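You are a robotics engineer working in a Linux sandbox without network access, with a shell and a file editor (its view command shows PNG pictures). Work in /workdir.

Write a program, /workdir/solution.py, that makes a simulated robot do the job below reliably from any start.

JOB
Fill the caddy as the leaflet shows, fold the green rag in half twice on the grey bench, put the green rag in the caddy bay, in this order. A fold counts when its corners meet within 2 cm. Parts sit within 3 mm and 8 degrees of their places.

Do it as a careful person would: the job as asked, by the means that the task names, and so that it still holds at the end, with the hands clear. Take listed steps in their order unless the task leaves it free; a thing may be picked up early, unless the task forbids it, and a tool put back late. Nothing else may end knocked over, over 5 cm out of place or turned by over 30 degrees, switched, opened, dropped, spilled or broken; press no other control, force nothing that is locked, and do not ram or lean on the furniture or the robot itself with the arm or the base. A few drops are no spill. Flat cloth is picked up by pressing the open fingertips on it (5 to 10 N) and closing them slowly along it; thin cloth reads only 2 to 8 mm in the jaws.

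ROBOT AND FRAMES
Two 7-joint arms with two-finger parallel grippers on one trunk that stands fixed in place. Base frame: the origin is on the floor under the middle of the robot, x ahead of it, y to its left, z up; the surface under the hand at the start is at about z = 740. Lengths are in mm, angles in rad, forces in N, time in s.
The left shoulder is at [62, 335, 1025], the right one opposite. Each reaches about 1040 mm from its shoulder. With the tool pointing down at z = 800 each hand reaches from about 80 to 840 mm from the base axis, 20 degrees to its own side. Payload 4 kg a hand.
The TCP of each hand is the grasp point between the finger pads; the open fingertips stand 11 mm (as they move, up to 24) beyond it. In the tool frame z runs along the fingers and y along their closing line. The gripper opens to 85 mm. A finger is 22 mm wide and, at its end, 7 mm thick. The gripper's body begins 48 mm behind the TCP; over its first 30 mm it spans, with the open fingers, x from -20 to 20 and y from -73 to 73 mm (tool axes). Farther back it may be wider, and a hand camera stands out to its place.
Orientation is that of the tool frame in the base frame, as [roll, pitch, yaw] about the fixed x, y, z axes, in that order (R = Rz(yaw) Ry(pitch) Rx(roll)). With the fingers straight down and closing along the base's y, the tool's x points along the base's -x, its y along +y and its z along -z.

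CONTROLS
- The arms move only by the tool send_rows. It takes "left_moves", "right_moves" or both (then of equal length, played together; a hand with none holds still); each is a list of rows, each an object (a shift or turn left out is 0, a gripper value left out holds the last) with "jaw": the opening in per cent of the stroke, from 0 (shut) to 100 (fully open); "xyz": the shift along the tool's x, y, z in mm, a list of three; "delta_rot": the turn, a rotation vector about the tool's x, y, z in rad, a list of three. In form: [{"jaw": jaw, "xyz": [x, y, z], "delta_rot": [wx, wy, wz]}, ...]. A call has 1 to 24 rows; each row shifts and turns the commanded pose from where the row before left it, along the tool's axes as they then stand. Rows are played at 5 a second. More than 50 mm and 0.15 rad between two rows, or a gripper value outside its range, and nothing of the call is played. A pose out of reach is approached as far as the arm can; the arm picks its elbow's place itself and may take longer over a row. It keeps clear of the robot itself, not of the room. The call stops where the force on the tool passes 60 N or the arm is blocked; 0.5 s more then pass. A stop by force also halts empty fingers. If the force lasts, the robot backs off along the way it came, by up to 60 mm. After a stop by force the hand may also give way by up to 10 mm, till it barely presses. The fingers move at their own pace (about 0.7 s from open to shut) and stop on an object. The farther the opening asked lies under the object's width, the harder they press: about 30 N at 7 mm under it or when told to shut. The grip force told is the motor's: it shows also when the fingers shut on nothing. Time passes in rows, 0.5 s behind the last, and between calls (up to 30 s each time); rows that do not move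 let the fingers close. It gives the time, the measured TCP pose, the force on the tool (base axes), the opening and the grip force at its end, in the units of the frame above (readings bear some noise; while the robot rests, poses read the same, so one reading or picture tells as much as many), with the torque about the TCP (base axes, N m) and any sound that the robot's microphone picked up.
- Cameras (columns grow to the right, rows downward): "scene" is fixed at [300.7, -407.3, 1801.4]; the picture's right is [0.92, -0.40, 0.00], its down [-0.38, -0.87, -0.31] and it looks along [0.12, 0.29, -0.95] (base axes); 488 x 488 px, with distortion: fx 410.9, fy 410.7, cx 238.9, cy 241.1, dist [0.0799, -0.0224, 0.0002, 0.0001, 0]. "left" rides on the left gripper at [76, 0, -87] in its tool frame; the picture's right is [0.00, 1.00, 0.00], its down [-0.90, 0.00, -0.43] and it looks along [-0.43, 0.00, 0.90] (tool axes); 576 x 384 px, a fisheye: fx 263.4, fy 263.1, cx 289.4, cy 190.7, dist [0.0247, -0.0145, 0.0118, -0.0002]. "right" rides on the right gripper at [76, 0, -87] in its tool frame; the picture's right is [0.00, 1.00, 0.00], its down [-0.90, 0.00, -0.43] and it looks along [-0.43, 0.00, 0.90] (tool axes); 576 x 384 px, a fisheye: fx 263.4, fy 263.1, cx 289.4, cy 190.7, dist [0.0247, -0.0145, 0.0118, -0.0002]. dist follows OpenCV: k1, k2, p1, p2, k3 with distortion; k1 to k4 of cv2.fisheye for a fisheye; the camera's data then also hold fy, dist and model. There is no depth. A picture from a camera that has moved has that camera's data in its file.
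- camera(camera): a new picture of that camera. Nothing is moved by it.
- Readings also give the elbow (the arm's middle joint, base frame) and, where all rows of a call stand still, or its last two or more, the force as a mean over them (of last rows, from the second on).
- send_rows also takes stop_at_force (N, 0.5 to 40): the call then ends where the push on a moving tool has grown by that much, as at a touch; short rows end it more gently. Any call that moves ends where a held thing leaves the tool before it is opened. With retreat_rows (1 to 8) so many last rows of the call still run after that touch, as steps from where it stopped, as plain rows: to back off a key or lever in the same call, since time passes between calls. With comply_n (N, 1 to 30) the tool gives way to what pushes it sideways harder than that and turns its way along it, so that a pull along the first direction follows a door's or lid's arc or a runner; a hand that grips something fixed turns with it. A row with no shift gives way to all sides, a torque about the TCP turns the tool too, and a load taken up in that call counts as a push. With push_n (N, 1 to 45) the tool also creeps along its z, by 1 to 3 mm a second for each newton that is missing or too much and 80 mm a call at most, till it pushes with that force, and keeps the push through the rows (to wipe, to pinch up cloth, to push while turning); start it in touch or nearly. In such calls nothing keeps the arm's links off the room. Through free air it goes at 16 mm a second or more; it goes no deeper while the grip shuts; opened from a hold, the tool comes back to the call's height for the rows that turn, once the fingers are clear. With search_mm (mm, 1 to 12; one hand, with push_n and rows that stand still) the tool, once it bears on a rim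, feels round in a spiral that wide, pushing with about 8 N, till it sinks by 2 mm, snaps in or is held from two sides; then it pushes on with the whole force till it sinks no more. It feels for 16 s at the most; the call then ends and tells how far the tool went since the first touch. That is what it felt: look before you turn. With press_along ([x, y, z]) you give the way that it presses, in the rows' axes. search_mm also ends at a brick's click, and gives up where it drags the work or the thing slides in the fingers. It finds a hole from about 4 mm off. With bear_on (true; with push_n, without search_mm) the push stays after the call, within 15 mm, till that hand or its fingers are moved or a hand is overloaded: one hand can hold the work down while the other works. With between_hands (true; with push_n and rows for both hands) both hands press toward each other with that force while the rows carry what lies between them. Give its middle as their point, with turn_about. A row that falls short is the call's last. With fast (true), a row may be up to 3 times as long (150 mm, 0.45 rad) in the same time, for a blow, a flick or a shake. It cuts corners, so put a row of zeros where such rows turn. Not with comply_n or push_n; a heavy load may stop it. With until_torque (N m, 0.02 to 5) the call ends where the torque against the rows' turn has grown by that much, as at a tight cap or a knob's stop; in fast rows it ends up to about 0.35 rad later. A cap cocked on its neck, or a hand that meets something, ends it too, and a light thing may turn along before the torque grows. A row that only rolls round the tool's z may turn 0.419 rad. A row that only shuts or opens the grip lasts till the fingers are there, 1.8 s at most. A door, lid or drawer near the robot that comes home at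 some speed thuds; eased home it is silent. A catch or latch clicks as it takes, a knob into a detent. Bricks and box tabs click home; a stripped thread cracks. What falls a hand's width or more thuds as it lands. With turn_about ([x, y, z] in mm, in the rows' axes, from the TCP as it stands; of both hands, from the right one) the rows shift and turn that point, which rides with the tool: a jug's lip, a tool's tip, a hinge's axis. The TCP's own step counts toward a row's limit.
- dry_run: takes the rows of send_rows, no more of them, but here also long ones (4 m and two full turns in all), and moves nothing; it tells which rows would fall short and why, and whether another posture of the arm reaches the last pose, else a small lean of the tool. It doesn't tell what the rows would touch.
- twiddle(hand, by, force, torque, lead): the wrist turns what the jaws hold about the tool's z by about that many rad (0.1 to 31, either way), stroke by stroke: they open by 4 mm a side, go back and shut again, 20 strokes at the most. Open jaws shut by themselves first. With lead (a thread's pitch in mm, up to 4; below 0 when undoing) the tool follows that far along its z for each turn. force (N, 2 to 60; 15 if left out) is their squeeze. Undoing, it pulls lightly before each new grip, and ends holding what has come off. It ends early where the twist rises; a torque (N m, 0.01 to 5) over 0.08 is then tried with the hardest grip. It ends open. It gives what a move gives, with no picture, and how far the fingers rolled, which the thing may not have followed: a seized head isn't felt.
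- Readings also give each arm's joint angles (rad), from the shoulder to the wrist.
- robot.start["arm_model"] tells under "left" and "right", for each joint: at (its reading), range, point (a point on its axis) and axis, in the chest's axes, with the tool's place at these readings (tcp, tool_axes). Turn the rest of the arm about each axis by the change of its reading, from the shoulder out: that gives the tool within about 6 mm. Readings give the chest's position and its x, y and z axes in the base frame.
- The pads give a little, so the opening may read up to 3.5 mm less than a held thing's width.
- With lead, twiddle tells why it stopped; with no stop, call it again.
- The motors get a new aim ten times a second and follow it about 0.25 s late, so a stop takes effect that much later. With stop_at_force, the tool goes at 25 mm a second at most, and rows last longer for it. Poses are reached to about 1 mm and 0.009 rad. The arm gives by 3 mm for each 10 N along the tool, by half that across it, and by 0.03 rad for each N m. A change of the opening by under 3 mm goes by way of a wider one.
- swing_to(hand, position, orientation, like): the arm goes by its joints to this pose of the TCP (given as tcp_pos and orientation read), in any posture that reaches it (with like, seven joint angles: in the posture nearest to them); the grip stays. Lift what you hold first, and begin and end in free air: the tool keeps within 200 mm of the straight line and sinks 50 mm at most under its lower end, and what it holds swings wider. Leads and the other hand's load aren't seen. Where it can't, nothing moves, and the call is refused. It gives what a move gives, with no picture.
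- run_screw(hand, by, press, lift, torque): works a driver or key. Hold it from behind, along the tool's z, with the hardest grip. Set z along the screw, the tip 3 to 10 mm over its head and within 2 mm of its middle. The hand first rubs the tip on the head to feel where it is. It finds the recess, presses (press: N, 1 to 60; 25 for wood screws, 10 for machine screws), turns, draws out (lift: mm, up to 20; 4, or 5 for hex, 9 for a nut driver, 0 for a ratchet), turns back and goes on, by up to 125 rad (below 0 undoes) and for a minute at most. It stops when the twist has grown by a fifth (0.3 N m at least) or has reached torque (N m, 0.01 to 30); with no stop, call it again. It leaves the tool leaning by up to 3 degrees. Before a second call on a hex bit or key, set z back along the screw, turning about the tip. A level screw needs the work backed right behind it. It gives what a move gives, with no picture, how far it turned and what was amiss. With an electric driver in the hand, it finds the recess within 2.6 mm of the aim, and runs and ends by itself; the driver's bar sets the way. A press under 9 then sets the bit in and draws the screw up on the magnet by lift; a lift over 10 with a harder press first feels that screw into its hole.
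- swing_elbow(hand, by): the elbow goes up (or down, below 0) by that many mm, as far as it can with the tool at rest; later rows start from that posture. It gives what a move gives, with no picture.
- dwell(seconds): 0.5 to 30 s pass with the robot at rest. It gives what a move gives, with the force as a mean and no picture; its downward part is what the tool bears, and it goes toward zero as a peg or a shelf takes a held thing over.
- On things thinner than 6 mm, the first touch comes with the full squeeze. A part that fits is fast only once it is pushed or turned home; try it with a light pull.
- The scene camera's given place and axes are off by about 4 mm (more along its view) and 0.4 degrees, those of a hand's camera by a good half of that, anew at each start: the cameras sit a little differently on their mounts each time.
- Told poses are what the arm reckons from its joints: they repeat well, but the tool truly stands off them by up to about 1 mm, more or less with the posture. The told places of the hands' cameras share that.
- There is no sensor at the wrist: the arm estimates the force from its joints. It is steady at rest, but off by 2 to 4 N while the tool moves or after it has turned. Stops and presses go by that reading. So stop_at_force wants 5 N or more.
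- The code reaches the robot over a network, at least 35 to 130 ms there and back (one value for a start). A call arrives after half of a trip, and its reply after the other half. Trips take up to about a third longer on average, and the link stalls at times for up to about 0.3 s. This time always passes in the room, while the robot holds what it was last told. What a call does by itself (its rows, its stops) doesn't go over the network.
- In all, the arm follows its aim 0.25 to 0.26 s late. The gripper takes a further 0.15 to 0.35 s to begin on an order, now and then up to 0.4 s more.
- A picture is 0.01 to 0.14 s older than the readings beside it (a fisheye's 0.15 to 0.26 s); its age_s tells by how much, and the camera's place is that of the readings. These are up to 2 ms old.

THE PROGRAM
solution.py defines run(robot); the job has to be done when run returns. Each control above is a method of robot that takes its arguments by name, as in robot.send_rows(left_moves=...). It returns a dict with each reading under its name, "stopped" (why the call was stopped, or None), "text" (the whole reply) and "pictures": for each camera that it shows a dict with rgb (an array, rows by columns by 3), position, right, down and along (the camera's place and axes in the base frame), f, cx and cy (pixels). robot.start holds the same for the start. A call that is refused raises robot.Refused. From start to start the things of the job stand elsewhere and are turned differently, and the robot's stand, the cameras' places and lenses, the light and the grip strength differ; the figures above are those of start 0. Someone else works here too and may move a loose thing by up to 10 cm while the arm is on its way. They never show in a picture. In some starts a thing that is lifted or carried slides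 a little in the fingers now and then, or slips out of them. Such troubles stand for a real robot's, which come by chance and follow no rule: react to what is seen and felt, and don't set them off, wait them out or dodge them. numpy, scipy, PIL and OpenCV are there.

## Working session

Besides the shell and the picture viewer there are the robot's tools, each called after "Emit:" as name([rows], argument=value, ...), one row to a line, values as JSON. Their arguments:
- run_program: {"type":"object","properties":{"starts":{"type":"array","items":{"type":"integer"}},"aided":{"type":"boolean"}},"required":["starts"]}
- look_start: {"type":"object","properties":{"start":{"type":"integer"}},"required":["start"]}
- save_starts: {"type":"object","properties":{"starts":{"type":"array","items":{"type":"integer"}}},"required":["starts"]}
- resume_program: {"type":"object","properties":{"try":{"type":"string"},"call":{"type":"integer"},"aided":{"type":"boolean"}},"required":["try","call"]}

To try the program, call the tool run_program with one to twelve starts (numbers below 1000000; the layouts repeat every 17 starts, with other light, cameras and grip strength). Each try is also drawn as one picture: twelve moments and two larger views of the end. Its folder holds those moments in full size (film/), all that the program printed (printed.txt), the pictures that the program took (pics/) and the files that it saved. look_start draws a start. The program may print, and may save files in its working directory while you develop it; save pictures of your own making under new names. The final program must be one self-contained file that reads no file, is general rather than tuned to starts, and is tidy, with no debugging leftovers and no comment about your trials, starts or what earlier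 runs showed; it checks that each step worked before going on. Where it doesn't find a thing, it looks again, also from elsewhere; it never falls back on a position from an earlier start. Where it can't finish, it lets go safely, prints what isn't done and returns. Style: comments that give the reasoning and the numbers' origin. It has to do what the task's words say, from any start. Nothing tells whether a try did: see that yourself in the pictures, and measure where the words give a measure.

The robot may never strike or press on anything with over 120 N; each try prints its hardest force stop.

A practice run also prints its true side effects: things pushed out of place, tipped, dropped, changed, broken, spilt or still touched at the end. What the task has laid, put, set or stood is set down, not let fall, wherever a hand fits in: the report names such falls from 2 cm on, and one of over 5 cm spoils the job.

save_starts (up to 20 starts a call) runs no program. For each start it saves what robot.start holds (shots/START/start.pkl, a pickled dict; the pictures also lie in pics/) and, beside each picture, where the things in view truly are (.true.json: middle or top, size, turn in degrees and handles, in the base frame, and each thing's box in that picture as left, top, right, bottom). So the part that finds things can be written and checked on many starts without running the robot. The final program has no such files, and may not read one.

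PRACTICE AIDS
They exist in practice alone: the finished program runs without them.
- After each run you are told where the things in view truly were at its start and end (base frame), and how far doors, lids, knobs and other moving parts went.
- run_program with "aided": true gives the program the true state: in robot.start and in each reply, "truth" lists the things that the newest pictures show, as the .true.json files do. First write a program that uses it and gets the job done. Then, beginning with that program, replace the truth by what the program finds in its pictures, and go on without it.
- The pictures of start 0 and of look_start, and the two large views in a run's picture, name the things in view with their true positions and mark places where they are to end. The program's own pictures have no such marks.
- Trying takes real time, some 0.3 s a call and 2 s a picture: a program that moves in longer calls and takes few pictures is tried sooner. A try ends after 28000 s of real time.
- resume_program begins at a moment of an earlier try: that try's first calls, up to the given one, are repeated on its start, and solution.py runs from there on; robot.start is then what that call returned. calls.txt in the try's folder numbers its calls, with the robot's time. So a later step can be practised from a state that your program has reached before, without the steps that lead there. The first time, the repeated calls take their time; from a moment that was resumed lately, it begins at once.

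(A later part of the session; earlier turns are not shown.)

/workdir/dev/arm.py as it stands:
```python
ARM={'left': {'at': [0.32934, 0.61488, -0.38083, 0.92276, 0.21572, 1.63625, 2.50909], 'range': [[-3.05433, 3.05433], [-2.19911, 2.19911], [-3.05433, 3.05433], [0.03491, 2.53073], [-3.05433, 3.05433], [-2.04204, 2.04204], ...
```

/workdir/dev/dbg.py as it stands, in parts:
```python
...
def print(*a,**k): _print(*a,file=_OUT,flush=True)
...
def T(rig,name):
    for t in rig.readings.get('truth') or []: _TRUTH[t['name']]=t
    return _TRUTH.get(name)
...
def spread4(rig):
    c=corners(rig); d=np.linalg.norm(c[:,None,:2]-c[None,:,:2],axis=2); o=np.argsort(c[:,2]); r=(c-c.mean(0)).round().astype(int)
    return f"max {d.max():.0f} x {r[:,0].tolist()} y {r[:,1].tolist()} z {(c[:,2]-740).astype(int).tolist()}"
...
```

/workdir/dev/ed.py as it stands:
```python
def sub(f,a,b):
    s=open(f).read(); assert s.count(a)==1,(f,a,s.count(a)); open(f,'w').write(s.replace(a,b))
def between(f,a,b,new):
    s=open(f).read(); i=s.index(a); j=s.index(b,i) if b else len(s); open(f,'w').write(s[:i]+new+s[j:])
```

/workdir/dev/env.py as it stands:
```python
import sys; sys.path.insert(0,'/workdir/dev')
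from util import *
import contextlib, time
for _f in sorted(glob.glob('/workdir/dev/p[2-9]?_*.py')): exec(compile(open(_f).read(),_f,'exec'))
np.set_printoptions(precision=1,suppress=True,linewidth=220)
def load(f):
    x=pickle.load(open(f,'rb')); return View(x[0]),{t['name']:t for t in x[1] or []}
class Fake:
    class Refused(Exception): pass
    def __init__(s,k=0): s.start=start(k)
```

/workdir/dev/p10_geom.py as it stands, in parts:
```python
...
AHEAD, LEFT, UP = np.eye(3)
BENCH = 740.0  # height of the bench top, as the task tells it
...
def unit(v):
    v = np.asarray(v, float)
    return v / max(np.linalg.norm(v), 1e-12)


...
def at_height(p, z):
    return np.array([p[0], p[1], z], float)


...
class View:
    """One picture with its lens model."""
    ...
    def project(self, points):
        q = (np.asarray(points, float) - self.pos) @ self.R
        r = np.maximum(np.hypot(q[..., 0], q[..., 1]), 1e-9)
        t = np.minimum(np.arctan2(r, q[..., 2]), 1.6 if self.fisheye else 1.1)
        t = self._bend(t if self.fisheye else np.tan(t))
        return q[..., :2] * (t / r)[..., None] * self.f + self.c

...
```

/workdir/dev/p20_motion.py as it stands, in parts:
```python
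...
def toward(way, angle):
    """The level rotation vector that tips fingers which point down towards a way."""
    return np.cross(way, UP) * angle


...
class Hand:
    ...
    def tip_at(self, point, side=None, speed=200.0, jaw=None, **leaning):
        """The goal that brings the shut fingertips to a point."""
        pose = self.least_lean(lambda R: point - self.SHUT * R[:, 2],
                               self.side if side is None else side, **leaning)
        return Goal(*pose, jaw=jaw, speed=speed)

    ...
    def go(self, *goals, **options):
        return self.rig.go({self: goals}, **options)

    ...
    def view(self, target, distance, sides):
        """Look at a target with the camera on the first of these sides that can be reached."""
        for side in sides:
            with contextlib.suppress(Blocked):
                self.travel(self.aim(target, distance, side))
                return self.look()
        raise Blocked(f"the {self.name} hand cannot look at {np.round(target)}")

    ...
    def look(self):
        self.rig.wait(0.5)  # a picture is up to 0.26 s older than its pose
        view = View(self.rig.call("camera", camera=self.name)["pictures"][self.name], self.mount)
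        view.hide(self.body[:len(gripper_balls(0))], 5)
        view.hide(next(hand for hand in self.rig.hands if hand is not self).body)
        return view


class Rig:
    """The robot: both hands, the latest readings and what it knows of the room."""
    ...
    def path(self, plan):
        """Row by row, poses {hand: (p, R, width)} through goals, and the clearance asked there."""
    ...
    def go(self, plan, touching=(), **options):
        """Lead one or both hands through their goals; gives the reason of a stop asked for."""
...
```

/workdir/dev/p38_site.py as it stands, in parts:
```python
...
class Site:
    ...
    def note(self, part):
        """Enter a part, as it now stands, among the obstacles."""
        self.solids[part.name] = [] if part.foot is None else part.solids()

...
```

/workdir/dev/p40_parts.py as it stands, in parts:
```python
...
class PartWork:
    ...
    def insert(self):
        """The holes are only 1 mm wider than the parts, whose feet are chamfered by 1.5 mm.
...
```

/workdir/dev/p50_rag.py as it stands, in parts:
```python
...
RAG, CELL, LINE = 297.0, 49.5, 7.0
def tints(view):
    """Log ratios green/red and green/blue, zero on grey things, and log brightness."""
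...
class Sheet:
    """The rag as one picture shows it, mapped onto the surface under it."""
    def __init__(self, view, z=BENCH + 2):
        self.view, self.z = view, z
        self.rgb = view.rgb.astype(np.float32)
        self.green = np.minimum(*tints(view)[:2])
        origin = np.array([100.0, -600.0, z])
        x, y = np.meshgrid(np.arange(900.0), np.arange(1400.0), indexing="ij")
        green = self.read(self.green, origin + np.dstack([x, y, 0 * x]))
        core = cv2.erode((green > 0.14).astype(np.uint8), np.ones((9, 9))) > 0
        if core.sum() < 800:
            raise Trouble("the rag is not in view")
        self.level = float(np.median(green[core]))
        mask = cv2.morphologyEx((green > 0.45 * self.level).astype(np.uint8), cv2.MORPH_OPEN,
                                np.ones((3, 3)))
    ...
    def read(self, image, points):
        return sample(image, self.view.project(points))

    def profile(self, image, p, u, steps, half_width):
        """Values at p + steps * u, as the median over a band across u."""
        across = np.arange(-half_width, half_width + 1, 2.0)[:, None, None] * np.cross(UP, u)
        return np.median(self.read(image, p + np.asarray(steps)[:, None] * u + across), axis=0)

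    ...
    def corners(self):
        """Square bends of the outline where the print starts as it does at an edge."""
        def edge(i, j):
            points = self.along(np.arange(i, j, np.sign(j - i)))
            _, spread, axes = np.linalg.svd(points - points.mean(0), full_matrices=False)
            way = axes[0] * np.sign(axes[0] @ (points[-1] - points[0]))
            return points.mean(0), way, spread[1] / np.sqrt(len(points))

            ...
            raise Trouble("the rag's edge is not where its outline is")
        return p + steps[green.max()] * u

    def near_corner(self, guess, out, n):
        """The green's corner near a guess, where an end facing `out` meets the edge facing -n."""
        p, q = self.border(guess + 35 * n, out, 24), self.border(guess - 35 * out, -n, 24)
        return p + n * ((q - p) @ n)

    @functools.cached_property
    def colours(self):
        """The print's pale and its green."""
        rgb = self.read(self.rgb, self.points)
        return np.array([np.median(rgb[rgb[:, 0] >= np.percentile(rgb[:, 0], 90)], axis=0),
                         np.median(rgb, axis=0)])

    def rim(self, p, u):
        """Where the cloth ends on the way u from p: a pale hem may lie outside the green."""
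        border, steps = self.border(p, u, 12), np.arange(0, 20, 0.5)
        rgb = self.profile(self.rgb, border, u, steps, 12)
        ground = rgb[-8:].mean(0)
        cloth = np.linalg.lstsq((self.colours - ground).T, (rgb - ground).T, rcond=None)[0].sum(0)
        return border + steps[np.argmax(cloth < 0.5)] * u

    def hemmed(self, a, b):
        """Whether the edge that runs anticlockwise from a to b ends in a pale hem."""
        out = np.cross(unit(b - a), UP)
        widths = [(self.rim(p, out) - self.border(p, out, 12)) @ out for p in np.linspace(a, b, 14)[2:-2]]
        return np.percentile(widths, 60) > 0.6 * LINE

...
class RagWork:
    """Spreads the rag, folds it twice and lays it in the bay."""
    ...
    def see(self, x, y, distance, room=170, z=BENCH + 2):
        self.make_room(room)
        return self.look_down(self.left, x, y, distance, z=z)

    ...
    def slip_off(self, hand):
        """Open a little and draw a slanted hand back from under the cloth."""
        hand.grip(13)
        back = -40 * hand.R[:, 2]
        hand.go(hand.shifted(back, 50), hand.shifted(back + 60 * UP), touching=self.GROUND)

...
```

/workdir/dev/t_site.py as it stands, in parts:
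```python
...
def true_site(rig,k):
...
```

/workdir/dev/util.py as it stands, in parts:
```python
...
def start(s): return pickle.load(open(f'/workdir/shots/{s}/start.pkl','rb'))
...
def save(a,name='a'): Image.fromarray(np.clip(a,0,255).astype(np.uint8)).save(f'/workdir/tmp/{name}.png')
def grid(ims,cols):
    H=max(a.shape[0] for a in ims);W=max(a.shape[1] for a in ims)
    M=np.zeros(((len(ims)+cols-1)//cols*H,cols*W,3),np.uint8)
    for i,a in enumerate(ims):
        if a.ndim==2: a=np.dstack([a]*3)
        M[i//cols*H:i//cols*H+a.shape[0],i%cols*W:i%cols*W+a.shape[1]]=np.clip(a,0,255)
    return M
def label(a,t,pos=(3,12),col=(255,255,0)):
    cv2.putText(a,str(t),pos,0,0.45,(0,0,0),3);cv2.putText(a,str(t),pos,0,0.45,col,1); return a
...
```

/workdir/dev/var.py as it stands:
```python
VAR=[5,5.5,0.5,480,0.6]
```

```bash
cd /workdir/dev; cat p38_site.py
```

```text
# ---------------------------------------------------------------- the site

class Site:
    """The bench and what stands on it, as the hands' cameras find them."""

    def __init__(self, rig):
        self.rig, self.solids = rig, rig.room.solids
        self.parts = [Part(name) for name in SHAPES]
        self.caddy = None
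        self.filled = []  # names of the parts that sit in their holes
        # The arms stand on a plate as high as the bench.
        self.solids["robot"] = [Rod(at_height(hand.shoulder, BENCH), UP, 200, 52) for hand in rig.hands]
        self.solids["robot"].append(Box([35, 0, BENCH - 40], [260, 920, 40]))

    def survey(self):
        rig = self.rig
        for hand in rig.hands:
            self.go_home(hand)
        left, right = rig.left.look(), rig.right.look()
        self.find_bench(left, right)
        self.find_caddy(right)
        views = self.overview()
        self.find_leaflet(views)
        self.calibrate(rig.right, [right] + views)
        self.go_home(rig.right, -450)
        self.calibrate(rig.left, [left])
        self.go_home(rig.left)
        self.find_bench(left, right)

    def go_home(self, hand, y=None):
        """High over the bench's middle, elbow up and the camera facing ahead."""
        y = (300 if hand is self.rig.left else -300) if y is None else y
        hand.travel(hand.tip_at(np.array([450.0, y, 1060.0]), 0.0), jaw=Hand.STROKE)
        q = hand.posture(hand.p, hand.R)
        if q is not None and np.abs(q - hand.q).max() > 0.8:
            self.rig.call("swing_to", hand=hand.name, position=hand.p.tolist(),
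                          orientation=hand.read("orientation").tolist(), like=q.tolist())

    def retreat(self, but=None):
        """Bring the hands home from wherever they are; what blocks them is left in short steps."""
        hands = [hand for hand in reversed(self.rig.hands) if hand is not but]
        for _ in range(8):
            for hand in [hand for hand in hands if hand.tip[2] > BENCH + 40]:
                with contextlib.suppress(Trouble):
                    self.go_home(hand)
                    hands.remove(hand)
            if not hands:
                return
            for hand in hands:
                other = next(other for other in self.rig.hands if other is not hand)
                away, back = unit((hand.p - other.p) * [1, 1, 0]), -hand.R[:, 2]
                for way in (back + away / 3, UP, UP + away, away, unit(hand.shoulder - hand.p)):
                    with contextlib.suppress(Trouble):
                        hand.go(hand.shifted(50 * unit(way), 120), touching=["bench", "bay"])
                        break

    def looks(self, hand, places, distance, sides):
        """Views of places (behind the bench's front, y), as far as the hand can take them."""
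        for x, y in places:
            with contextlib.suppress(Blocked):
                yield hand.view(np.array([self.front + x, y, BENCH]), distance, sides)

    def find_bench(self, left, right):
        """Each edge is sought outwards from under the hands."""
        self.front = 440 - bench_edge(left, np.array([440, 80, BENCH]), -AHEAD, 300 * LEFT)
        self.left = 300 + bench_edge(left, np.array([self.front + 15, 300, BENCH]), LEFT, 200 * AHEAD)
        self.wall = -480 - bench_edge(right, np.array([self.front + 15, -480, BENCH]), -LEFT, 280 * AHEAD)
        # The bench is 830 mm deep; a table as high adjoins it from 245 mm behind its front.
        self.solids.update({
            "bench": [Box([self.front + 415, (self.left + self.wall) / 2, BENCH - 40],
                          [830, self.left - self.wall, 40])],
            "next table": [Box([self.front + 645, self.left + 405, BENCH - 40], [800, 800, 40])],
            "wall": [Box([700, self.wall - 50, 0], [2000, 100, 2500])]})

    def set_caddy(self, R, t):
        self.caddy = Caddy(R, t)
        self.solids.update(self.caddy.solids())
        for part in self.parts:
            if part.name in self.filled:
                part.foot, part.axis = self.caddy.seat(part.name), UP
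                self.note(part)

    def find_caddy(self, *views):
        """Find the caddy anywhere on the bench: in the views given, else in new ones.

        The holes tell its ends apart. Once those are known, its outline will do.
        """
        shape, yaws = Caddy.shape(), np.arange(60) * np.pi / 30
        if self.caddy:
            shape, yaws = Caddy.shape(Caddy.HOLES), self.caddy.yaw + np.arange(-10, 11) * np.pi / 30
        fresh = self.looks(self.rig.right, ((200, -120), (130, -20), (300, -260)), 430, (0.0, 0.7, -0.7))
        for view in itertools.chain(views, fresh):
            seen, R, t = hunt([view], shape, np.array([self.front + 240, -100, 0]), (210, 330), yaws)
            if seen > 0.55:
                return self.set_caddy(R, t)
        raise Trouble("the caddy is not in view")

    def track_caddy(self, view):
        """Follow the caddy's small shifts; tells whether it is still there."""
        _, R, t = settle([view], Caddy.shape(self.filled), self.caddy.R, self.caddy.t)
        there = evidence([view], Caddy.shape(Caddy.HOLES), R, t)[0] > 0.35
        if there:
            self.set_caddy(R, t)
        return there

    def overview(self, sides=(0.0, 0.7, -0.7)):
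        """Four views of the bench's right half; the last ones also show the leaflet's foot."""
        y = self.caddy.t[1]
        places = ((110, y - 170), (110, self.wall + 180), (310, self.wall + 180), (340, y - 130))
        return list(self.looks(self.rig.right, places, 410, sides))

    def find_leaflet(self, views):
        fresh = self.looks(self.rig.right, ((380, -150), (380, -300)), 480, (0.0, 0.7, -0.7))
        for group in itertools.chain([views], ([view] for view in fresh)):
            seen, R, t = hunt(group, leaflet_shape(), np.array([self.front + 400, -200, 0]), (160, 300),
                              np.linspace(-0.7, 0.7, 23))
            if seen > 0.4:
                leaning = R @ axes_along(LEAFLET_UP)
                self.solids["leaflet"] = [Box(t + 20 * leaning[:, 0], [40, 420, 297], leaning),
                                          Box(t + 120 * R[:, 0], [150, 420, 100], R)]
                return
        raise Trouble("the leaflet is not in view")

    def calibrate(self, hand, views):
        """Find how a camera sits on its mount: only then do all its views of the caddy agree.

        The views turn and shift, as turning about one point would leave the camera's roll open.
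        """
        for distance, side, y in ((300, -1.4, 40), (220, 1.4, -40)):
            target = self.caddy.point(-100, y, Caddy.DECK)
            views = views + [hand.view(target, distance, hand.bearing(target) + side * np.array([1, 0.6, 0]))]
        R, t = self.caddy.R, self.caddy.t

        def pose(x):
            for view in views:
                view.remount(x[3:])
            return turn(UP * x[2]) @ R, t + [x[0], x[1], 0]

        # The task tells the mounts' errors: some 2 mm, more along the view, and 0.25 degrees.
        shape = Caddy.shape(self.filled)
        x = fit(views, shape, pose, np.array([10, 10, 0.1, 3, 3, 5, 0.004, 0.004, 0.004]), (7, 5, 3, 2))
        if min(evidence([view], shape, *pose(x))[0] for view in views[-2:]) < 0.4:
            raise Trouble("the caddy has moved between two pictures")
        hand.mount = x[3:]
        self.set_caddy(*pose(x))

    def note(self, part):
        """Enter a part, as it now stands, among the obstacles."""
        self.solids[part.name] = [] if part.foot is None else part.solids()

    def seated(self, part, *views):
        """Whether a part shows in its hole, which leaves it no room to be 3 mm or 8 degrees off."""
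        places = [lattice(self.caddy.seat(part.name) + z * UP, 2, 1) for z in (-1.5, 0, 1.5)]
        return search(views, part.shape.sunk(), [np.eye(3)], np.vstack(places), 2)[0] > 0.3

    def spot_parts(self, parts, views, near=None):
        """Find parts in some views; the grey bottle comes last, as its cap is like the others'."""
        def allowed(points):
            taken = [solid.distance(points) < 6 for name in (*SHAPES, "leaflet")
                     for solid in self.solids.get(name, [])]
            return (((near or self.solids["bench"][0]).distance(points * [1, 1, 0] + BENCH * UP) < 25)
                    & (points[..., 0] < self.front + 560) & ~np.any(taken, axis=0))

        for part in parts:
            self.solids.pop(part.name, None)
        for part in sorted(parts, key=lambda part: part.name == "grey bottle"):
            part.find(views, allowed, self.caddy)
            if part.seen > Part.SEEN:
                self.note(part)

    def find_parts(self):
        """Find all loose parts. Doubtful ones get a closer look, missing ones a look from elsewhere."""
        hand, parts = self.rig.right, [part for part in self.parts if part.name not in self.filled]
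        for attempt, sides in enumerate(((0.0, 0.7, -0.7), (1.4, 0.7, 0.0), (-1.4, -0.7, 0.0))):
            views = self.overview(sides)
            if attempt:
                places = ((300, self.caddy.t[1] + 80), (110, self.caddy.t[1] + 80))
                views += self.looks(hand, places, 410, sides)
            elif not self.track_caddy(views[0]):
                self.find_caddy(*views[:1])
            self.spot_parts(parts, views)
            if "board" not in self.solids:
                self.find_board(views)
            for part in parts:
                if part.foot is not None and part.seen < Part.SURE:
                    place = [part.middle[:2] - [self.front, 0]]
                    close = [view for side in (-1, 1) for view in self.looks(
                        hand, place, 300, hand.bearing(part.foot) + side * np.array([1.2, 0.6, 0]))]
                    self.spot_parts([part], close or views, Rod(at_height(part.middle, BENCH), UP, 1, 55))
            parts = [part for part in parts if part.seen <= Part.SEEN]
            for part in parts:
                part.foot = None
            if not parts:
                return

    def find_board(self, views):
        """The brush starts in a socket near the middle of the bottle board."""
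        brush = next(part for part in self.parts if part.name == "brush")
        if brush.seen > Part.SEEN:
            seen, R, t = hunt(views, board_shape(), brush.foot, 15, np.arange(30) * np.pi / 30)
            self.solids["board"] = [Box(t, [190, 130, Part.BOARD], R)] * (seen > 0.4)
            self.solids["socket"] = [Rod(brush.foot, UP, 18, 10)]

    def free_spots(self, near):
        """Bare places on the bench to set a part down, the nearest first."""
        spots = lattice(np.array([self.front + 280, self.wall + 330, BENCH]), (215, 240), 24)
        others = [solid for name, solids in self.solids.items() if name != "bench" for solid in solids]
        spots = spots[np.min([solid.distance(spots + 5 * UP) for solid in others], axis=0) > 48]
        return spots[np.argsort(np.linalg.norm(spots - near, axis=1))]
```

```bash
cd /workdir; grep -B1 -h -E "left the tool|slipped" runs/0[45]?_start*/out.txt | cut -c1-130 | head -120; grep -l -i -E "slip|slid" runs/*/printed.txt | head; ls runs/055_start0 | head -30
```

```text
trying again: the right hand finds no way to [ 616. -375.  821.]
  !62 STOP stopped in row 1 (right hand): the held thing left the tool; the commanded pose is now the measured one
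--
[23 v3 t=306] held 3.6 moved-fixed [-2, -12, -4] max 27 x [-4, 3, 1, 1] y [-3, -9, -7, 18] z [7, 11, 13, 12]
  !25 STOP stopped in row 6 (left hand): the held thing left the tool; the commanded pose is now the measured one
[25 v3 t=309] TROUBLE stopped in row 6 (left hand): the held thing left the tool; the commanded pose is now the measured one
--
[44 v3 t=110] take L w4.0 c1@34
  !55 STOP stopped in row 6 (left hand): the held thing left the tool; the commanded pose is now the measured one
--
[145 v10 t=357] draw_out
  !148 STOP stopped in row 10 (left hand): the held thing left the tool; the commanded pose is now the measured one
--
[49 v4 t=112] OPEN
  !54 STOP stopped in row 2 (left hand): the held thing left the tool; the commanded pose is now the measured one
rag: stopped in row 2 (left hand): the held thing left the tool; the commanded pose is now the measured one
--
[106 v7 t=251] pinch 6 L w2.1 c1@38
  !109 STOP stopped in row 4 (left hand): the held thing left the tool; the commanded pose is now the measured one
rag: the rag slipped
--
[10 v1 t=25] OPEN
  !14 STOP stopped in row 2 (left hand): the held thing left the tool; the commanded pose is now the measured one
rag: stopped in row 2 (left hand): the held thing left the tool; the commanded pose is now the measured one
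--
[139 v8 t=329] laid< span 372 open 0.42 2.0 2.0
  !148 STOP stopped in row 2 (left hand): the held thing left the tool; the commanded pose is now the measured one
rag: stopped in row 2 (left hand): the held thing left the tool; the commanded pose is now the measured one
--
[152 v10 t=359] pinch 6 L w0.8 c1@34
rag: the rag slipped
--
[71 v4 t=157] pinch 6.5 L w1.9 c3@17
  !82 STOP stopped in row 2 (right hand): the held thing left the tool; the commanded pose is now the measured one
rag: stopped in row 2 (right hand): the held thing left the tool; the commanded pose is now the measured one
--
[113 v7 t=255] laid< span 287 open 0.43 1.9 2.7
  !122 STOP stopped in row 2 (left hand): the held thing left the tool; the commanded pose is now the measured one
rag: stopped in row 2 (left hand): the held thing left the tool; the commanded pose is now the measured one
--
[116 v8 t=277] pinch 6.5 L w1.6 c1@36
  !117 STOP stopped in row 23 (left hand): the held thing left the tool; the commanded pose is now the measured one
trying again: stopped in row 23 (left hand): the held thing left the tool; the commanded pose is now the measured one
--
[219 v13 t=509] pinch 6.5 L w1.6 c3@28
  !220 STOP stopped in row 17 (left hand): the held thing left the tool; the commanded pose is now the measured one
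trying again: stopped in row 17 (left hand): the held thing left the tool; the commanded pose is now the measured one
--
[233 v14 t=537] pinch 6.5 L w4.0 c1@71
  !245 STOP stopped in row 3 (left hand): the held thing left the tool; the commanded pose is now the measured one
--
[28 v2 t=67] pinch 6.5 L w1.5 c3@37
  !29 STOP stopped in row 24 (left hand): the held thing left the tool; the commanded pose is now the measured one
trying again: stopped in row 24 (left hand): the held thing left the tool; the commanded pose is now the measured one
--
[219 v21 t=509] laid span 232 open 0.81 2.5 2.5
  !229 STOP stopped in row 2 (left hand): the held thing left the tool; the commanded pose is now the measured one
--
[14 v1 t=38] pinch 6.5 L w4.0 c2@19
  !27 STOP stopped in row 2 (left hand): the held thing left the tool; the commanded pose is now the measured one
--
[47 v3 t=115] laid span 296 open 0.58 2.1 2.1
  !57 STOP stopped in row 2 (left hand): the held thing left the tool; the commanded pose is now the measured one
--
[81 v5 t=193] laid span 256 open 0.8 2.4 2.4
  !91 STOP stopped in row 2 (left hand): the held thing left the tool; the commanded pose is now the measured one
--
[146 v15 t=347] pinch 6.5 L w2.8 c1@92
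  !157 STOP stopped in row 2 (right hand): the held thing left the tool; the commanded pose is now the measured one
--
[164 v16 t=400] pinch 8 R w4.5 c3@53
  !167 STOP stopped in row 7 (right hand): the held thing left the tool; the commanded pose is now the measured one
trying again: the rag slipped
--
[161 v13 t=394] pinch 6.5 L w0.8 c3@41
  !166 STOP stopped in row 2 (left hand): the held thing left the tool; the commanded pose is now the measured one
--
[64 v4 t=158] laid span 289s open 0.4 2.0 2.0
  !73 STOP stopped in row 2 (right hand): the held thing left the tool; the commanded pose is now the measured one
calls.txt
film
film.png
log.jsonl
out.txt
pics
printed.txt
solution.py
start.pkl
v001_9l.pkl
v002_19r.pkl
v003_32r.pkl
v004_47r.pkl
v005_60r.pkl
v006_66l.pkl
v007_77r.pkl
v008_92r.pkl
v009_110l.pkl
v010_128l.pkl
v011_144l.pkl
v012_150l.pkl
v013_156l.pkl
v014_164l.pkl
v015_174r.pkl
v016_189r.pkl
v017_204r.pkl
v018_219r.pkl
v019_236r.pkl
```

```bash
cd /workdir; export OMP_NUM_THREADS=1; python3 - <<'E'
import sys; sys.path.insert(0,'/workdir/dev')
from env import *
ims=[]
for r,ks in ((10,(11,12)),(13,(10,11)),(14,(10,11))):
  for k in ks:
    pic,tr,rd=pickle.load(open(glob.glob(f'/workdir/runs/055_start{r}/v{k:03d}*')[0],'rb')); v=View(pic); t=[t for t in tr if t['name']=='green rag'][0]
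    c=v.project(np.array(t['centre'])).astype(int); h=95 if k==ks[0] else 55
    print(r,k,t['top_z'],t['lies_open'],v.pos-t['centre'])
    ims.append(label(cv2.resize(pic['rgb'][max(c[1]-h,0):c[1]+h,max(c[0]-h,0):c[0]+h],(450,450),interpolation=cv2.INTER_CUBIC),str(r)))
from PIL import Image
Image.fromarray(grid(ims[::2]+ims[1::2],3)).save('/workdir/tmp/b.png')
for r,k in ((0,13),(1,13),(3,9)):
    pic,tr,rd=pickle.load(open(glob.glob(f'/workdir/runs/055_start{r}/v{k:03d}*')[0],'rb')); t=[t for t in tr if t['name']=='green rag'][0]; print(t)
E
```

```text
10 11 767.0 0.24 [ 39.8 -18.4 276.6]
10 12 767.0 0.24 [ 158.7 -179.   505.8]
13 10 768.0 0.25 [ 38.5 -15.7 277.2]
13 11 768.0 0.25 [ 205.6 -219.8  504.8]
14 10 768.0 0.24 [ 47.1 -22.8 279.6]
14 11 768.0 0.24 [ 129.4 -215.9  507.8]
{'name': 'green rag', 'centre': [426.0, 564.0, 740.0], 'corners': [[354.0, 626.0, 719.0], [357.0, 494.0, 744.0], [504.0, 494.0, 742.0], [503.0, 627.0, 713.0]], 'top_z': 752.0, 'own_corners': [[363.0, 495.0, 741.0], [358.0, 502.0, 752.0], [357.0, 494.0, 744.0], [355.0, 500.0, 741.0]], 'lies_open': 0.25}
{'name': 'green rag', 'centre': [481.0, 519.0, 741.0], 'corners': [[400.0, 580.0, 732.0], [415.0, 439.0, 742.0], [560.0, 454.0, 746.0], [548.0, 591.0, 717.0]], 'top_z': 758.0, 'own_corners': [[420.0, 443.0, 746.0], [415.0, 439.0, 742.0], [420.0, 446.0, 742.0], [429.0, 449.0, 741.0]], 'lies_open': 0.26}
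{'name': 'green rag', 'centre': [376.0, 417.0, 739.0], 'corners': [[307.0, 479.0, 721.0], [311.0, 346.0, 741.0], [455.0, 344.0, 744.0], [454.0, 475.0, 727.0]], 'top_z': 752.0, 'own_corners': [[311.0, 346.0, 741.0], [303.0, 365.0, 749.0], [307.0, 351.0, 745.0], [306.0, 352.0, 742.0]], 'lies_open': 0.26}
```

View /workdir/tmp/b.png

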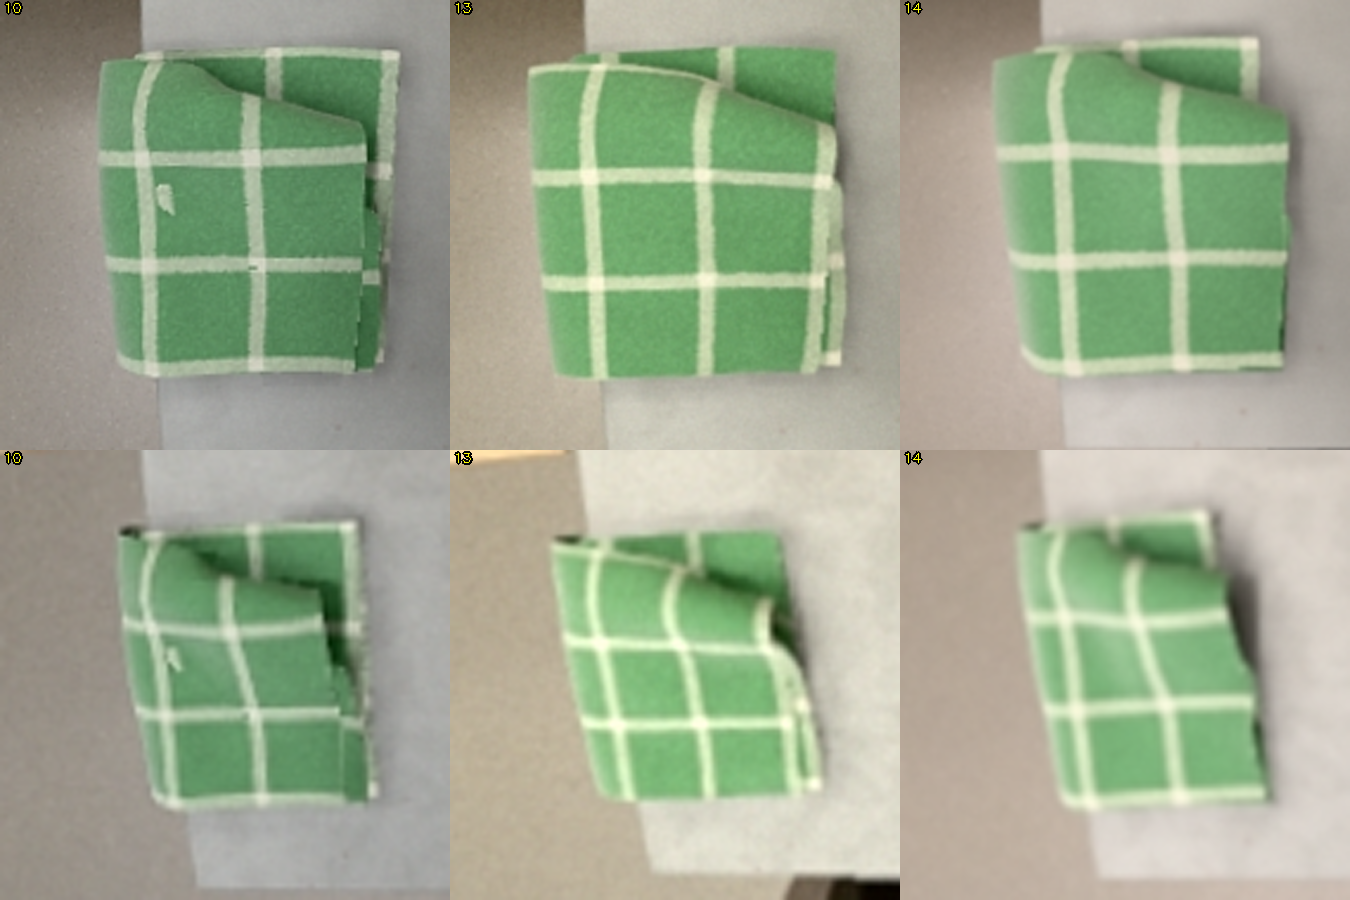

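```bash
cd /workdir/dev; cat t_fold2.py t_stow.py ed.py mk.sh; sed -n 120,135p ../runs/055_start10/calls.txt | cut -c1-150; grep -n "colours\|\.rim(\|hemmed\|breadth" p50_rag.py
```

```text
JUT,PULL,ROLL,LAST,BROLL,FLIP,RELAY=VAR[:7]; TOP={}
def run(robot):
    robot.start.setdefault('arm_model',ARM)
    rig=Rig(robot)
    try:
        VAR[-1]==9 and prep(rig); site=Site(rig); w=RagWork(rig,site)
        if RELAY:
            sheet=w.see(540,230,330); ends=[sheet.border(sheet.end(unit(AHEAD+way*LEFT))[0]-22*way*LEFT,AHEAD) for way in (1,-1)]
            e=unit(ends[0]-ends[1]); n=np.cross(e,UP)
            w.take(*[Hold(h,p-6*n,e,scoop=n,thickness=4.) for h,p in zip(rig.hands,ends)],push=5,count=12)
            w.lay_out(RAG/2-28,site.front+50,left_at=w.high+5); w.let_go(w.left,w.right,sweep=AHEAD); note(rig,'relaid')
        w.fold_again(); w.stow(); rig.left.go(rig.left.aim(site.bay,330,rig.left.side)); rig.wait(.5); rig.left.look()
    except Trouble as e: note(rig,'TROUBLE',e)
    except Exception: print(_tb.format_exc()[-900:])
LAST,BROLL,ACROSS,DRAW=VAR[:4]
def run(robot):
    robot.start.setdefault('arm_model',ARM)
    rig=Rig(robot)
    try:
        site=true_site(rig,15); w=RagWork(rig,site)
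        hook(RagWork,'take_overhang',lambda s,r,*a,**k: note(rig,'taken',s.left.width,corners(rig)-s.left.tip))
        w.fold_again(); w.stow(); site.go_home(rig.left); rig.left.look(); note(rig,'END',spread4(rig))
    except Trouble as e: note(rig,'TROUBLE',e)
    except Exception: print(_tb.format_exc()[-900:])
def sub(f,a,b):
    s=open(f).read(); assert s.count(a)==1,(f,a,s.count(a)); open(f,'w').write(s.replace(a,b))
def between(f,a,b,new):
    s=open(f).read(); i=s.index(a); j=s.index(b,i) if b else len(s); open(f,'w').write(s[:i]+new+s[j:])
#!/bin/bash
cd /workdir/dev; cat "$@" > ../solution.py; python3 -c "import ast;ast.parse(open('/workdir/solution.py').read())"
120 295.7 s send_rows
121 297.3 s send_rows
122 302.0 s send_rows
123 305.8 s send_rows
124 306.9 s dwell
125 306.9 s camera
126 311.3 s send_rows
127 316.2 s send_rows
128 317.0 s send_rows
129 320.6 s send_rows
130 321.7 s dwell
131 321.8 s camera
132 325.5 s send_rows
133 326.7 s send_rows
134 328.5 s send_rows
135 331.2 s send_rows
181:    def colours(self):
192:        cloth = np.linalg.lstsq((self.colours - ground).T, (rgb - ground).T, rcond=None)[0].sum(0)
195:    def hemmed(self, a, b):
198:        widths = [(self.rim(p, out) - self.border(p, out, 12)) @ out for p in np.linspace(a, b, 14)[2:-2]]
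201:    def breadth(self, p, u):
203:        return float((self.rim(p + RAG / 4 * u, u) - self.rim(p - RAG / 4 * u, -u)) @ u)
228:        hem = self.hemmed(a, b)
241:            ends.append(self.rim(p + 20 * n, out) - n * (20 + (LINE if hem else -LINE) / 2))
633:        self.breadths = [sheet.breadth(middle + x * e, np.cross(UP, e)) for x in (-115, 0, 90)]
674:        hem = LINE * sheet.hemmed(free + 5 * n, free + 115 * n)
696:        breadths = [sheet.breadth(middle + x * np.cross(UP, u), u)
698:        self.breadths = breadths
699:        if not (short > RAG / 2 - 14 and long < RAG / 2 + 11 and filled > 0.88 and max(breadths) < RAG / 2 + 8):
700:            raise Trouble(f"the folded rag measures {max(long, *breadths):.0f} by {short:.0f} mm")
```

```bash
cd /workdir/dev; cp p50_rag.py old/p50_rag_v8.py; python3 - <<'E'
from ed import *
f='p50_rag.py'
between(f,'    @functools.cached_property\n    def colours','    def hemmed','''    def rim(self, p, u):
        """Where the cloth ends on the way u from p: a pale hem may lie outside the green.

        The hem is 0.2 paler than the ground beyond it; blur carries 2 mm past any edge.
        """
        border, steps = self.border(p, u, 12), np.arange(0, 20, 0.5)
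        pale = self.profile(self.pale, border, u, steps, 12)
        return border + (steps[np.argmax(pale < pale[-8:].mean() + 0.08)] - 2) * u

''')
sub(f,'''        self.rgb = view.rgb.astype(np.float32)
        self.green = np.minimum(*tints(view)[:2])
''','''        a, b, brightness = tints(view)
        self.green, self.pale = np.minimum(a, b), b + brightness / 2
''')
sub(f,'return np.percentile(widths, 60) > 0.6 * LINE','return np.median(widths) > LINE / 2')
E
cd ..; export OMP_NUM_THREADS=1; cat > tmp/hem2.py <<'E'
import sys; sys.path.insert(0,'/workdir/dev')
from env import *
import json,re
np.set_printoptions(precision=0,suppress=True,linewidth=220)
for d in sorted(glob.glob('/workdir/runs/05[1-5]_start*')):
    txt=open(d+'/out.txt').read()
    for m in re.finditer(r'\[(\d+) v(\d+) t=\d+\] (FOLD1)',txt):
        pic,tr,rd=pickle.load(open(glob.glob(f'{d}/v{int(m[2]):03d}*')[0],'rb')); v=View(pic,rd['mount']); s=Sheet(v)
        c=np.array([t for t in tr if t['name']=='green rag'][0]['own_corners']); o=np.argsort(c[:,0]); near=o[:2][np.argsort(c[o[:2],1])]; far=o[2:][np.argsort(c[o[2:],1])]
        e=unit((c[near[1]]-c[near[0]])*[1,1,0]); n=np.cross(e,UP); out=[]
        c[:,2]=742
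        for (i,j),a,u,w in ((near,c[near[0]],e,-n),((near[0],far[0]),c[near[0]],n,-e),((near[1],far[1]),c[near[1]],n,e)):
            try:
                ws=[(s.rim(a+x*u,w)-s.border(a+x*u,w,12))@w for x in np.linspace(30,200,8)]
                out.append(f"{int(0 in (i,j))}:{np.median(ws):.1f}({min(ws):.0f}..{max(ws):.0f}) err {(s.rim(a+30*u,w)-a)@w:.0f}")
            except Trouble: out.append('-')
        print(d[14:],*out,sep=' | ')
E
python3 tmp/hem2.py
```

```text
051_start0 | 0:1.8(1..4) err 0 | 1:7.0(7..7) err 2 | 0:1.0(0..1) err -5
051_start10 | 0:1.7(1..2) err -1 | 0:1.2(1..1) err -6 | 1:6.0(6..7) err 3
051_start11 | 0:2.2(1..3) err -3 | 1:7.5(7..9) err -2 | 0:1.5(1..2) err 4
051_start12 | 0:1.5(1..1) err -4 | 0:1.3(1..2) err -1 | 1:6.5(6..7) err -4
051_start14 | 1:7.0(6..8) err 0 | 0:1.5(1..4) err -5 | 1:6.8(5..7) err 6
051_start7 | 0:2.5(3..3) err 13 | 1:9.0(7..11) err 18 | 0:2.5(1..3) err -4
052_start1 | 1:3.8(1..11) err -10 | 0:1.7(1..5) err 14 | 1:6.8(5..8) err -5
052_start10 | 0:2.3(1..3) err 25 | 1:8.3(6..13) err 30 | 0:1.2(0..2) err 1
052_start10 | 0:2.3(1..3) err 25 | 1:8.0(7..13) err 31 | 0:1.0(0..2) err 1
052_start5 | 1:7.0(6..7) err -3 | 0:1.8(1..2) err 0 | 1:7.2(6..8) err -2
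053_start0 | 1:6.5(6..7) err 1 | 0:1.5(1..2) err -2 | 1:6.5(6..7) err -5
053_start1 | 1:6.7(6..8) err -1 | 1:6.7(5..8) err -0 | 0:1.0(0..2) err -6
053_start11 | 0:2.0(1..3) err -3 | 0:2.0(1..3) err -4 | 1:6.8(6..8) err 2
053_start13 | 0:1.5(1..2) err 14 | 1:7.5(6..11) err 17 | 0:1.0(0..2) err -6
053_start5 | 1:7.2(7..8) err 10 | 0:1.5(1..3) err 19 | 1:6.7(5..8) err -8
053_start6 | 0:2.0(1..2) err 24 | 1:9.5(-2..14) err 42 | 0:1.5(0..2) err -7
053_start7 | 0:2.0(1..3) err 1 | 0:2.0(1..3) err 1 | 1:7.5(6..9) err 0
054_start10 | 0:1.5(1..2) err 2 | 0:1.5(1..2) err -3 | 1:5.2(5..7) err -3
054_start10 | 1:6.8(6..8) err -1 | 1:6.8(5..8) err -2 | 0:1.0(0..1) err -3
054_start12 | 0:1.0(1..1) err -4 | 0:1.5(1..2) err 1 | 1:6.5(5..7) err -3
054_start12 | 0:1.0(1..2) err -1 | 0:1.0(0..2) err 9 | 1:6.2(5..7) err -4
054_start13 | 1:7.0(6..8) err -3 | 1:6.8(6..8) err -1 | 0:1.3(0..3) err 0
054_start14 | 1:7.2(6..8) err 0 | 0:2.0(1..2) err 1 | 1:6.8(6..8) err 2
054_start3 | 1:7.8(7..9) err -3 | 1:8.0(7..9) err -2 | 0:1.8(2..3) err 1
054_start3 | 0:2.0(1..3) err -4 | 0:2.2(1..3) err -7 | 1:7.2(5..8) err 14
054_start6 | 1:7.0(6..8) err -2 | 1:7.5(6..8) err 0 | 0:1.0(0..2) err -2
054_start7 | 1:7.5(7..8) err 2 | 0:2.0(1..4) err -5 | 1:7.5(7..9) err 1
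054_start8 | 1:7.5(8..8) err 2 | 0:2.0(1..2) err -1 | 1:7.8(7..8) err -1
055_start0 | 0:1.7(2..3) err -0 | 1:7.5(6..9) err 1 | 0:1.5(1..2) err -6
055_start1 | 0:1.5(2..2) err 0 | 0:1.5(1..1) err 1 | 1:6.3(6..7) err -4
055_start10 | 0:2.0(1..2) err -1 | 1:7.0(7..7) err -3 | 0:1.0(0..2) err 1
055_start13 | 1:7.5(7..8) err -2 | 0:1.5(0..2) err 0 | 1:7.0(6..8) err -1
055_start14 | 0:2.0(2..3) err 5 | 1:7.5(-2..8) err 2 | 0:1.3(0..2) err 1
055_start3 | 0:2.7(2..4) err -5 | 1:7.8(7..9) err -3 | 0:1.5(1..3) err -0
```

```bash
cd /workdir/dev; python3 - <<'E'
from ed import *
sub('p50_rag.py','return np.median(widths) > LINE / 2','return np.median(widths) > 0.6 * LINE')
E
cat > t_land.py <<'E'
def run(robot):
    robot.start.setdefault('arm_model',ARM)
    rig=Rig(robot)
    try:
        site=true_site(rig,VAR[2]); w=RagWork(rig,site); left=rig.left
        e,n,side=LEFT,AHEAD,left.side; origin=at_height([left.tip[0],w.high],BENCH); drawn=273-148+44
        def at(y,z,roll,x=0,tilt=0,speed=90):
            return left.tip_at(origin+y*e+z*UP+x*n,side,speed,along=side,tilt=toward(-e,roll)+toward(n,tilt))
        left.go(at(15,35,.7),at(.7*drawn,.66*drawn,.3),at(72,120,.1),at(44,120,0),touching=['bench'])
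        top=[at(72,120,.1),at(44,120,0)]
        c=corners(rig); o=np.argsort(c[:,1]); origin=at_height([origin[0],c[o[:2],1].mean()+22],BENCH)
        V={'base':[at(88,100,-.3),at(38,62,-.8),at(6,36,-.9),at(0,19,-.9)],
           'lat':[at(88,100,-.3,15),at(38,62,-.8,28),at(8,36,-.9,20),at(0,15,-.9)],
           'tilt':[at(88,100,-.3,0,.25),at(38,62,-.8,0,.4),at(6,36,-.9,0,.35),at(0,19,-.9,0,.1)],
           'upright':[at(88,100,0),at(38,62,-.1),at(10,30,-.3),at(0,15,-.9)],
           'fast':[at(88,100,-.3,speed=220),at(38,62,-.8,speed=220),at(6,36,-.9,speed=220),at(0,19,-.9,speed=220)],
           'both':[at(88,100,-.3,10,.2),at(38,62,-.7,18,.3),at(8,36,-.9,14,.25),at(0,15,-.9,0,.05)]}
        for k in ('base','lat','tilt','upright','fast','both','base','lat'):
            try:
                left.go(*V[k],touching=['bench']); left.look(); note(rig,k,left.width,T(rig,'green rag')['top_z'],spread4(rig))
                if k=='lat' and _K[0]>4: break
                left.go(at(25,55,-.6,speed=150),at(88,105,-.2,speed=150),*top,touching=['bench'])
            except Trouble as e_: note(rig,k,e_)
        w.slip_off(left); w.see(site.front+130,w.high-50,280,room=600)
    except Trouble as e: note(rig,'TROUBLE',e)
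    except Exception: print(_tb.format_exc()[-900:])
E
./var.sh "[0,5.5,10]" p30_sight.py p35_things.py p38_site.py p50_rag.py t_site.py t_land.py
```

```text
(no output)
```

Emit:
resume_program(try="055_start10", call=128, aided=true)

```text
start 10: the program ran to its end; ended at 390 s after 37 calls; force stops 0; side effects: none; picture: runs/056_start10/film.png
truly, at the start (base frame, mm): paint caddy middle [469.0, -215.0, 757.0], turned -79.0 degrees; orange dropper bottle middle [382.0, -634.0, 787.0], turned -115.0 degrees; brown dropper bottle middle [538.0, -566.0, 779.0], turned 158.0 degrees; grey dropper bottle middle [296.0, -470.0, 779.0], turned 39.0 degrees; yellow pigment jar middle [440.0, -551.0, 769.0], turned 130.0 degrees; white rinsing cup middle [345.0, -707.0, 772.0], turned -6.0 degrees; red stippling brush middle [416.0, -593.0, 818.0], turned -93.0 degrees; green rag middle [450.0, 39.0, 764.0], its own corners [[456.0, 72.0, 741.0], [363.0, 25.0, 741.0], [389.0, 52.0, 790.0], [538.0, 79.0, 741.0]], 19% lying open; grey bench top [675.0, -220.0, 740.0], turned -90.0 degrees; caddy bay top [481.0, -276.0, 746.0], turned -79.0 degrees; bottle board middle [421.0, -593.0, 753.0], turned -93.0 degrees; paint caddy leaflet middle [762.0, -331.0, 873.0], turned -86.0 degrees
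truly, at the end (base frame, mm): paint caddy middle [469.0, -215.0, 757.0], turned -79.0 degrees; orange dropper bottle middle [382.0, -634.0, 787.0], turned -115.0 degrees; brown dropper bottle middle [538.0, -566.0, 779.0], turned 158.0 degrees; grey dropper bottle middle [296.0, -470.0, 779.0], turned 39.0 degrees; yellow pigment jar middle [440.0, -551.0, 769.0], turned 130.0 degrees; white rinsing cup middle [345.0, -707.0, 772.0], turned -6.0 degrees; red stippling brush middle [416.0, -593.0, 818.0], turned -93.0 degrees; green rag middle [381.0, 366.0, 740.0], its own corners [[311.0, 295.0, 741.0], [316.0, 308.0, 749.0], [319.0, 296.0, 750.0], [308.0, 299.0, 744.0]], 24% lying open; grey bench top [675.0, -220.0, 740.0], turned -90.0 degrees; caddy bay top [481.0, -276.0, 746.0], turned -79.0 degrees; bottle board middle [421.0, -593.0, 753.0], turned -93.0 degrees; rusty roadside barrier middle [605.0, 613.0, 752.0], turned -86.0 degrees
```

```bash
cd /workdir; cat runs/056_start10/out.txt; export OMP_NUM_THREADS=1; python3 - <<'E'
import sys; sys.path.insert(0,'/workdir/dev')
from env import *
ims=[]
for f in sorted(glob.glob(f'/workdir/runs/056_start10/v*.pkl')):
    pic,tr,rd=pickle.load(open(f,'rb')); ims.append(label(cv2.resize(pic['rgb'],(480,320)),f[-12:-4]))
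from PIL import Image
Image.fromarray(grid(ims,3)).save('/workdir/tmp/b.png')
E
```

```text
[4 v1 t=325] base 2.9 775.0 max 13 x [0, 1, 3, -3] y [-5, 8, -3, -1] z [1, 23, 17, 3]
[8 v2 t=333] lat 2.9 767.0 max 15 x [-3, 2, 6, -6] y [-5, 9, -4, -1] z [1, 20, 18, 3]
[12 v3 t=341] tilt 2.5 781.0 max 17 x [-2, 0, 8, -6] y [-5, 11, -5, 0] z [1, 20, 10, 3]
[16 v4 t=350] upright 2.5 770.0 max 16 x [-1, 2, 3, -4] y [-6, 10, -1, -2] z [1, 23, 18, 3]
[20 v5 t=358] fast 2.5 771.0 max 16 x [-1, 2, 3, -4] y [-6, 10, 0, -2] z [1, 26, 22, 3]
[24 v6 t=366] both 2.5 767.0 max 16 x [-3, 0, 8, -6] y [-5, 9, -5, 0] z [1, 17, 11, 4]
[28 v7 t=374] base 2.5 771.0 max 15 x [-1, 3, 3, -4] y [-6, 8, 0, -2] z [1, 25, 22, 3]
[32 v8 t=382] lat 2.5 766.0 max 17 x [-3, 2, 8, -6] y [-6, 10, -4, -1] z [1, 22, 10, 4]
```

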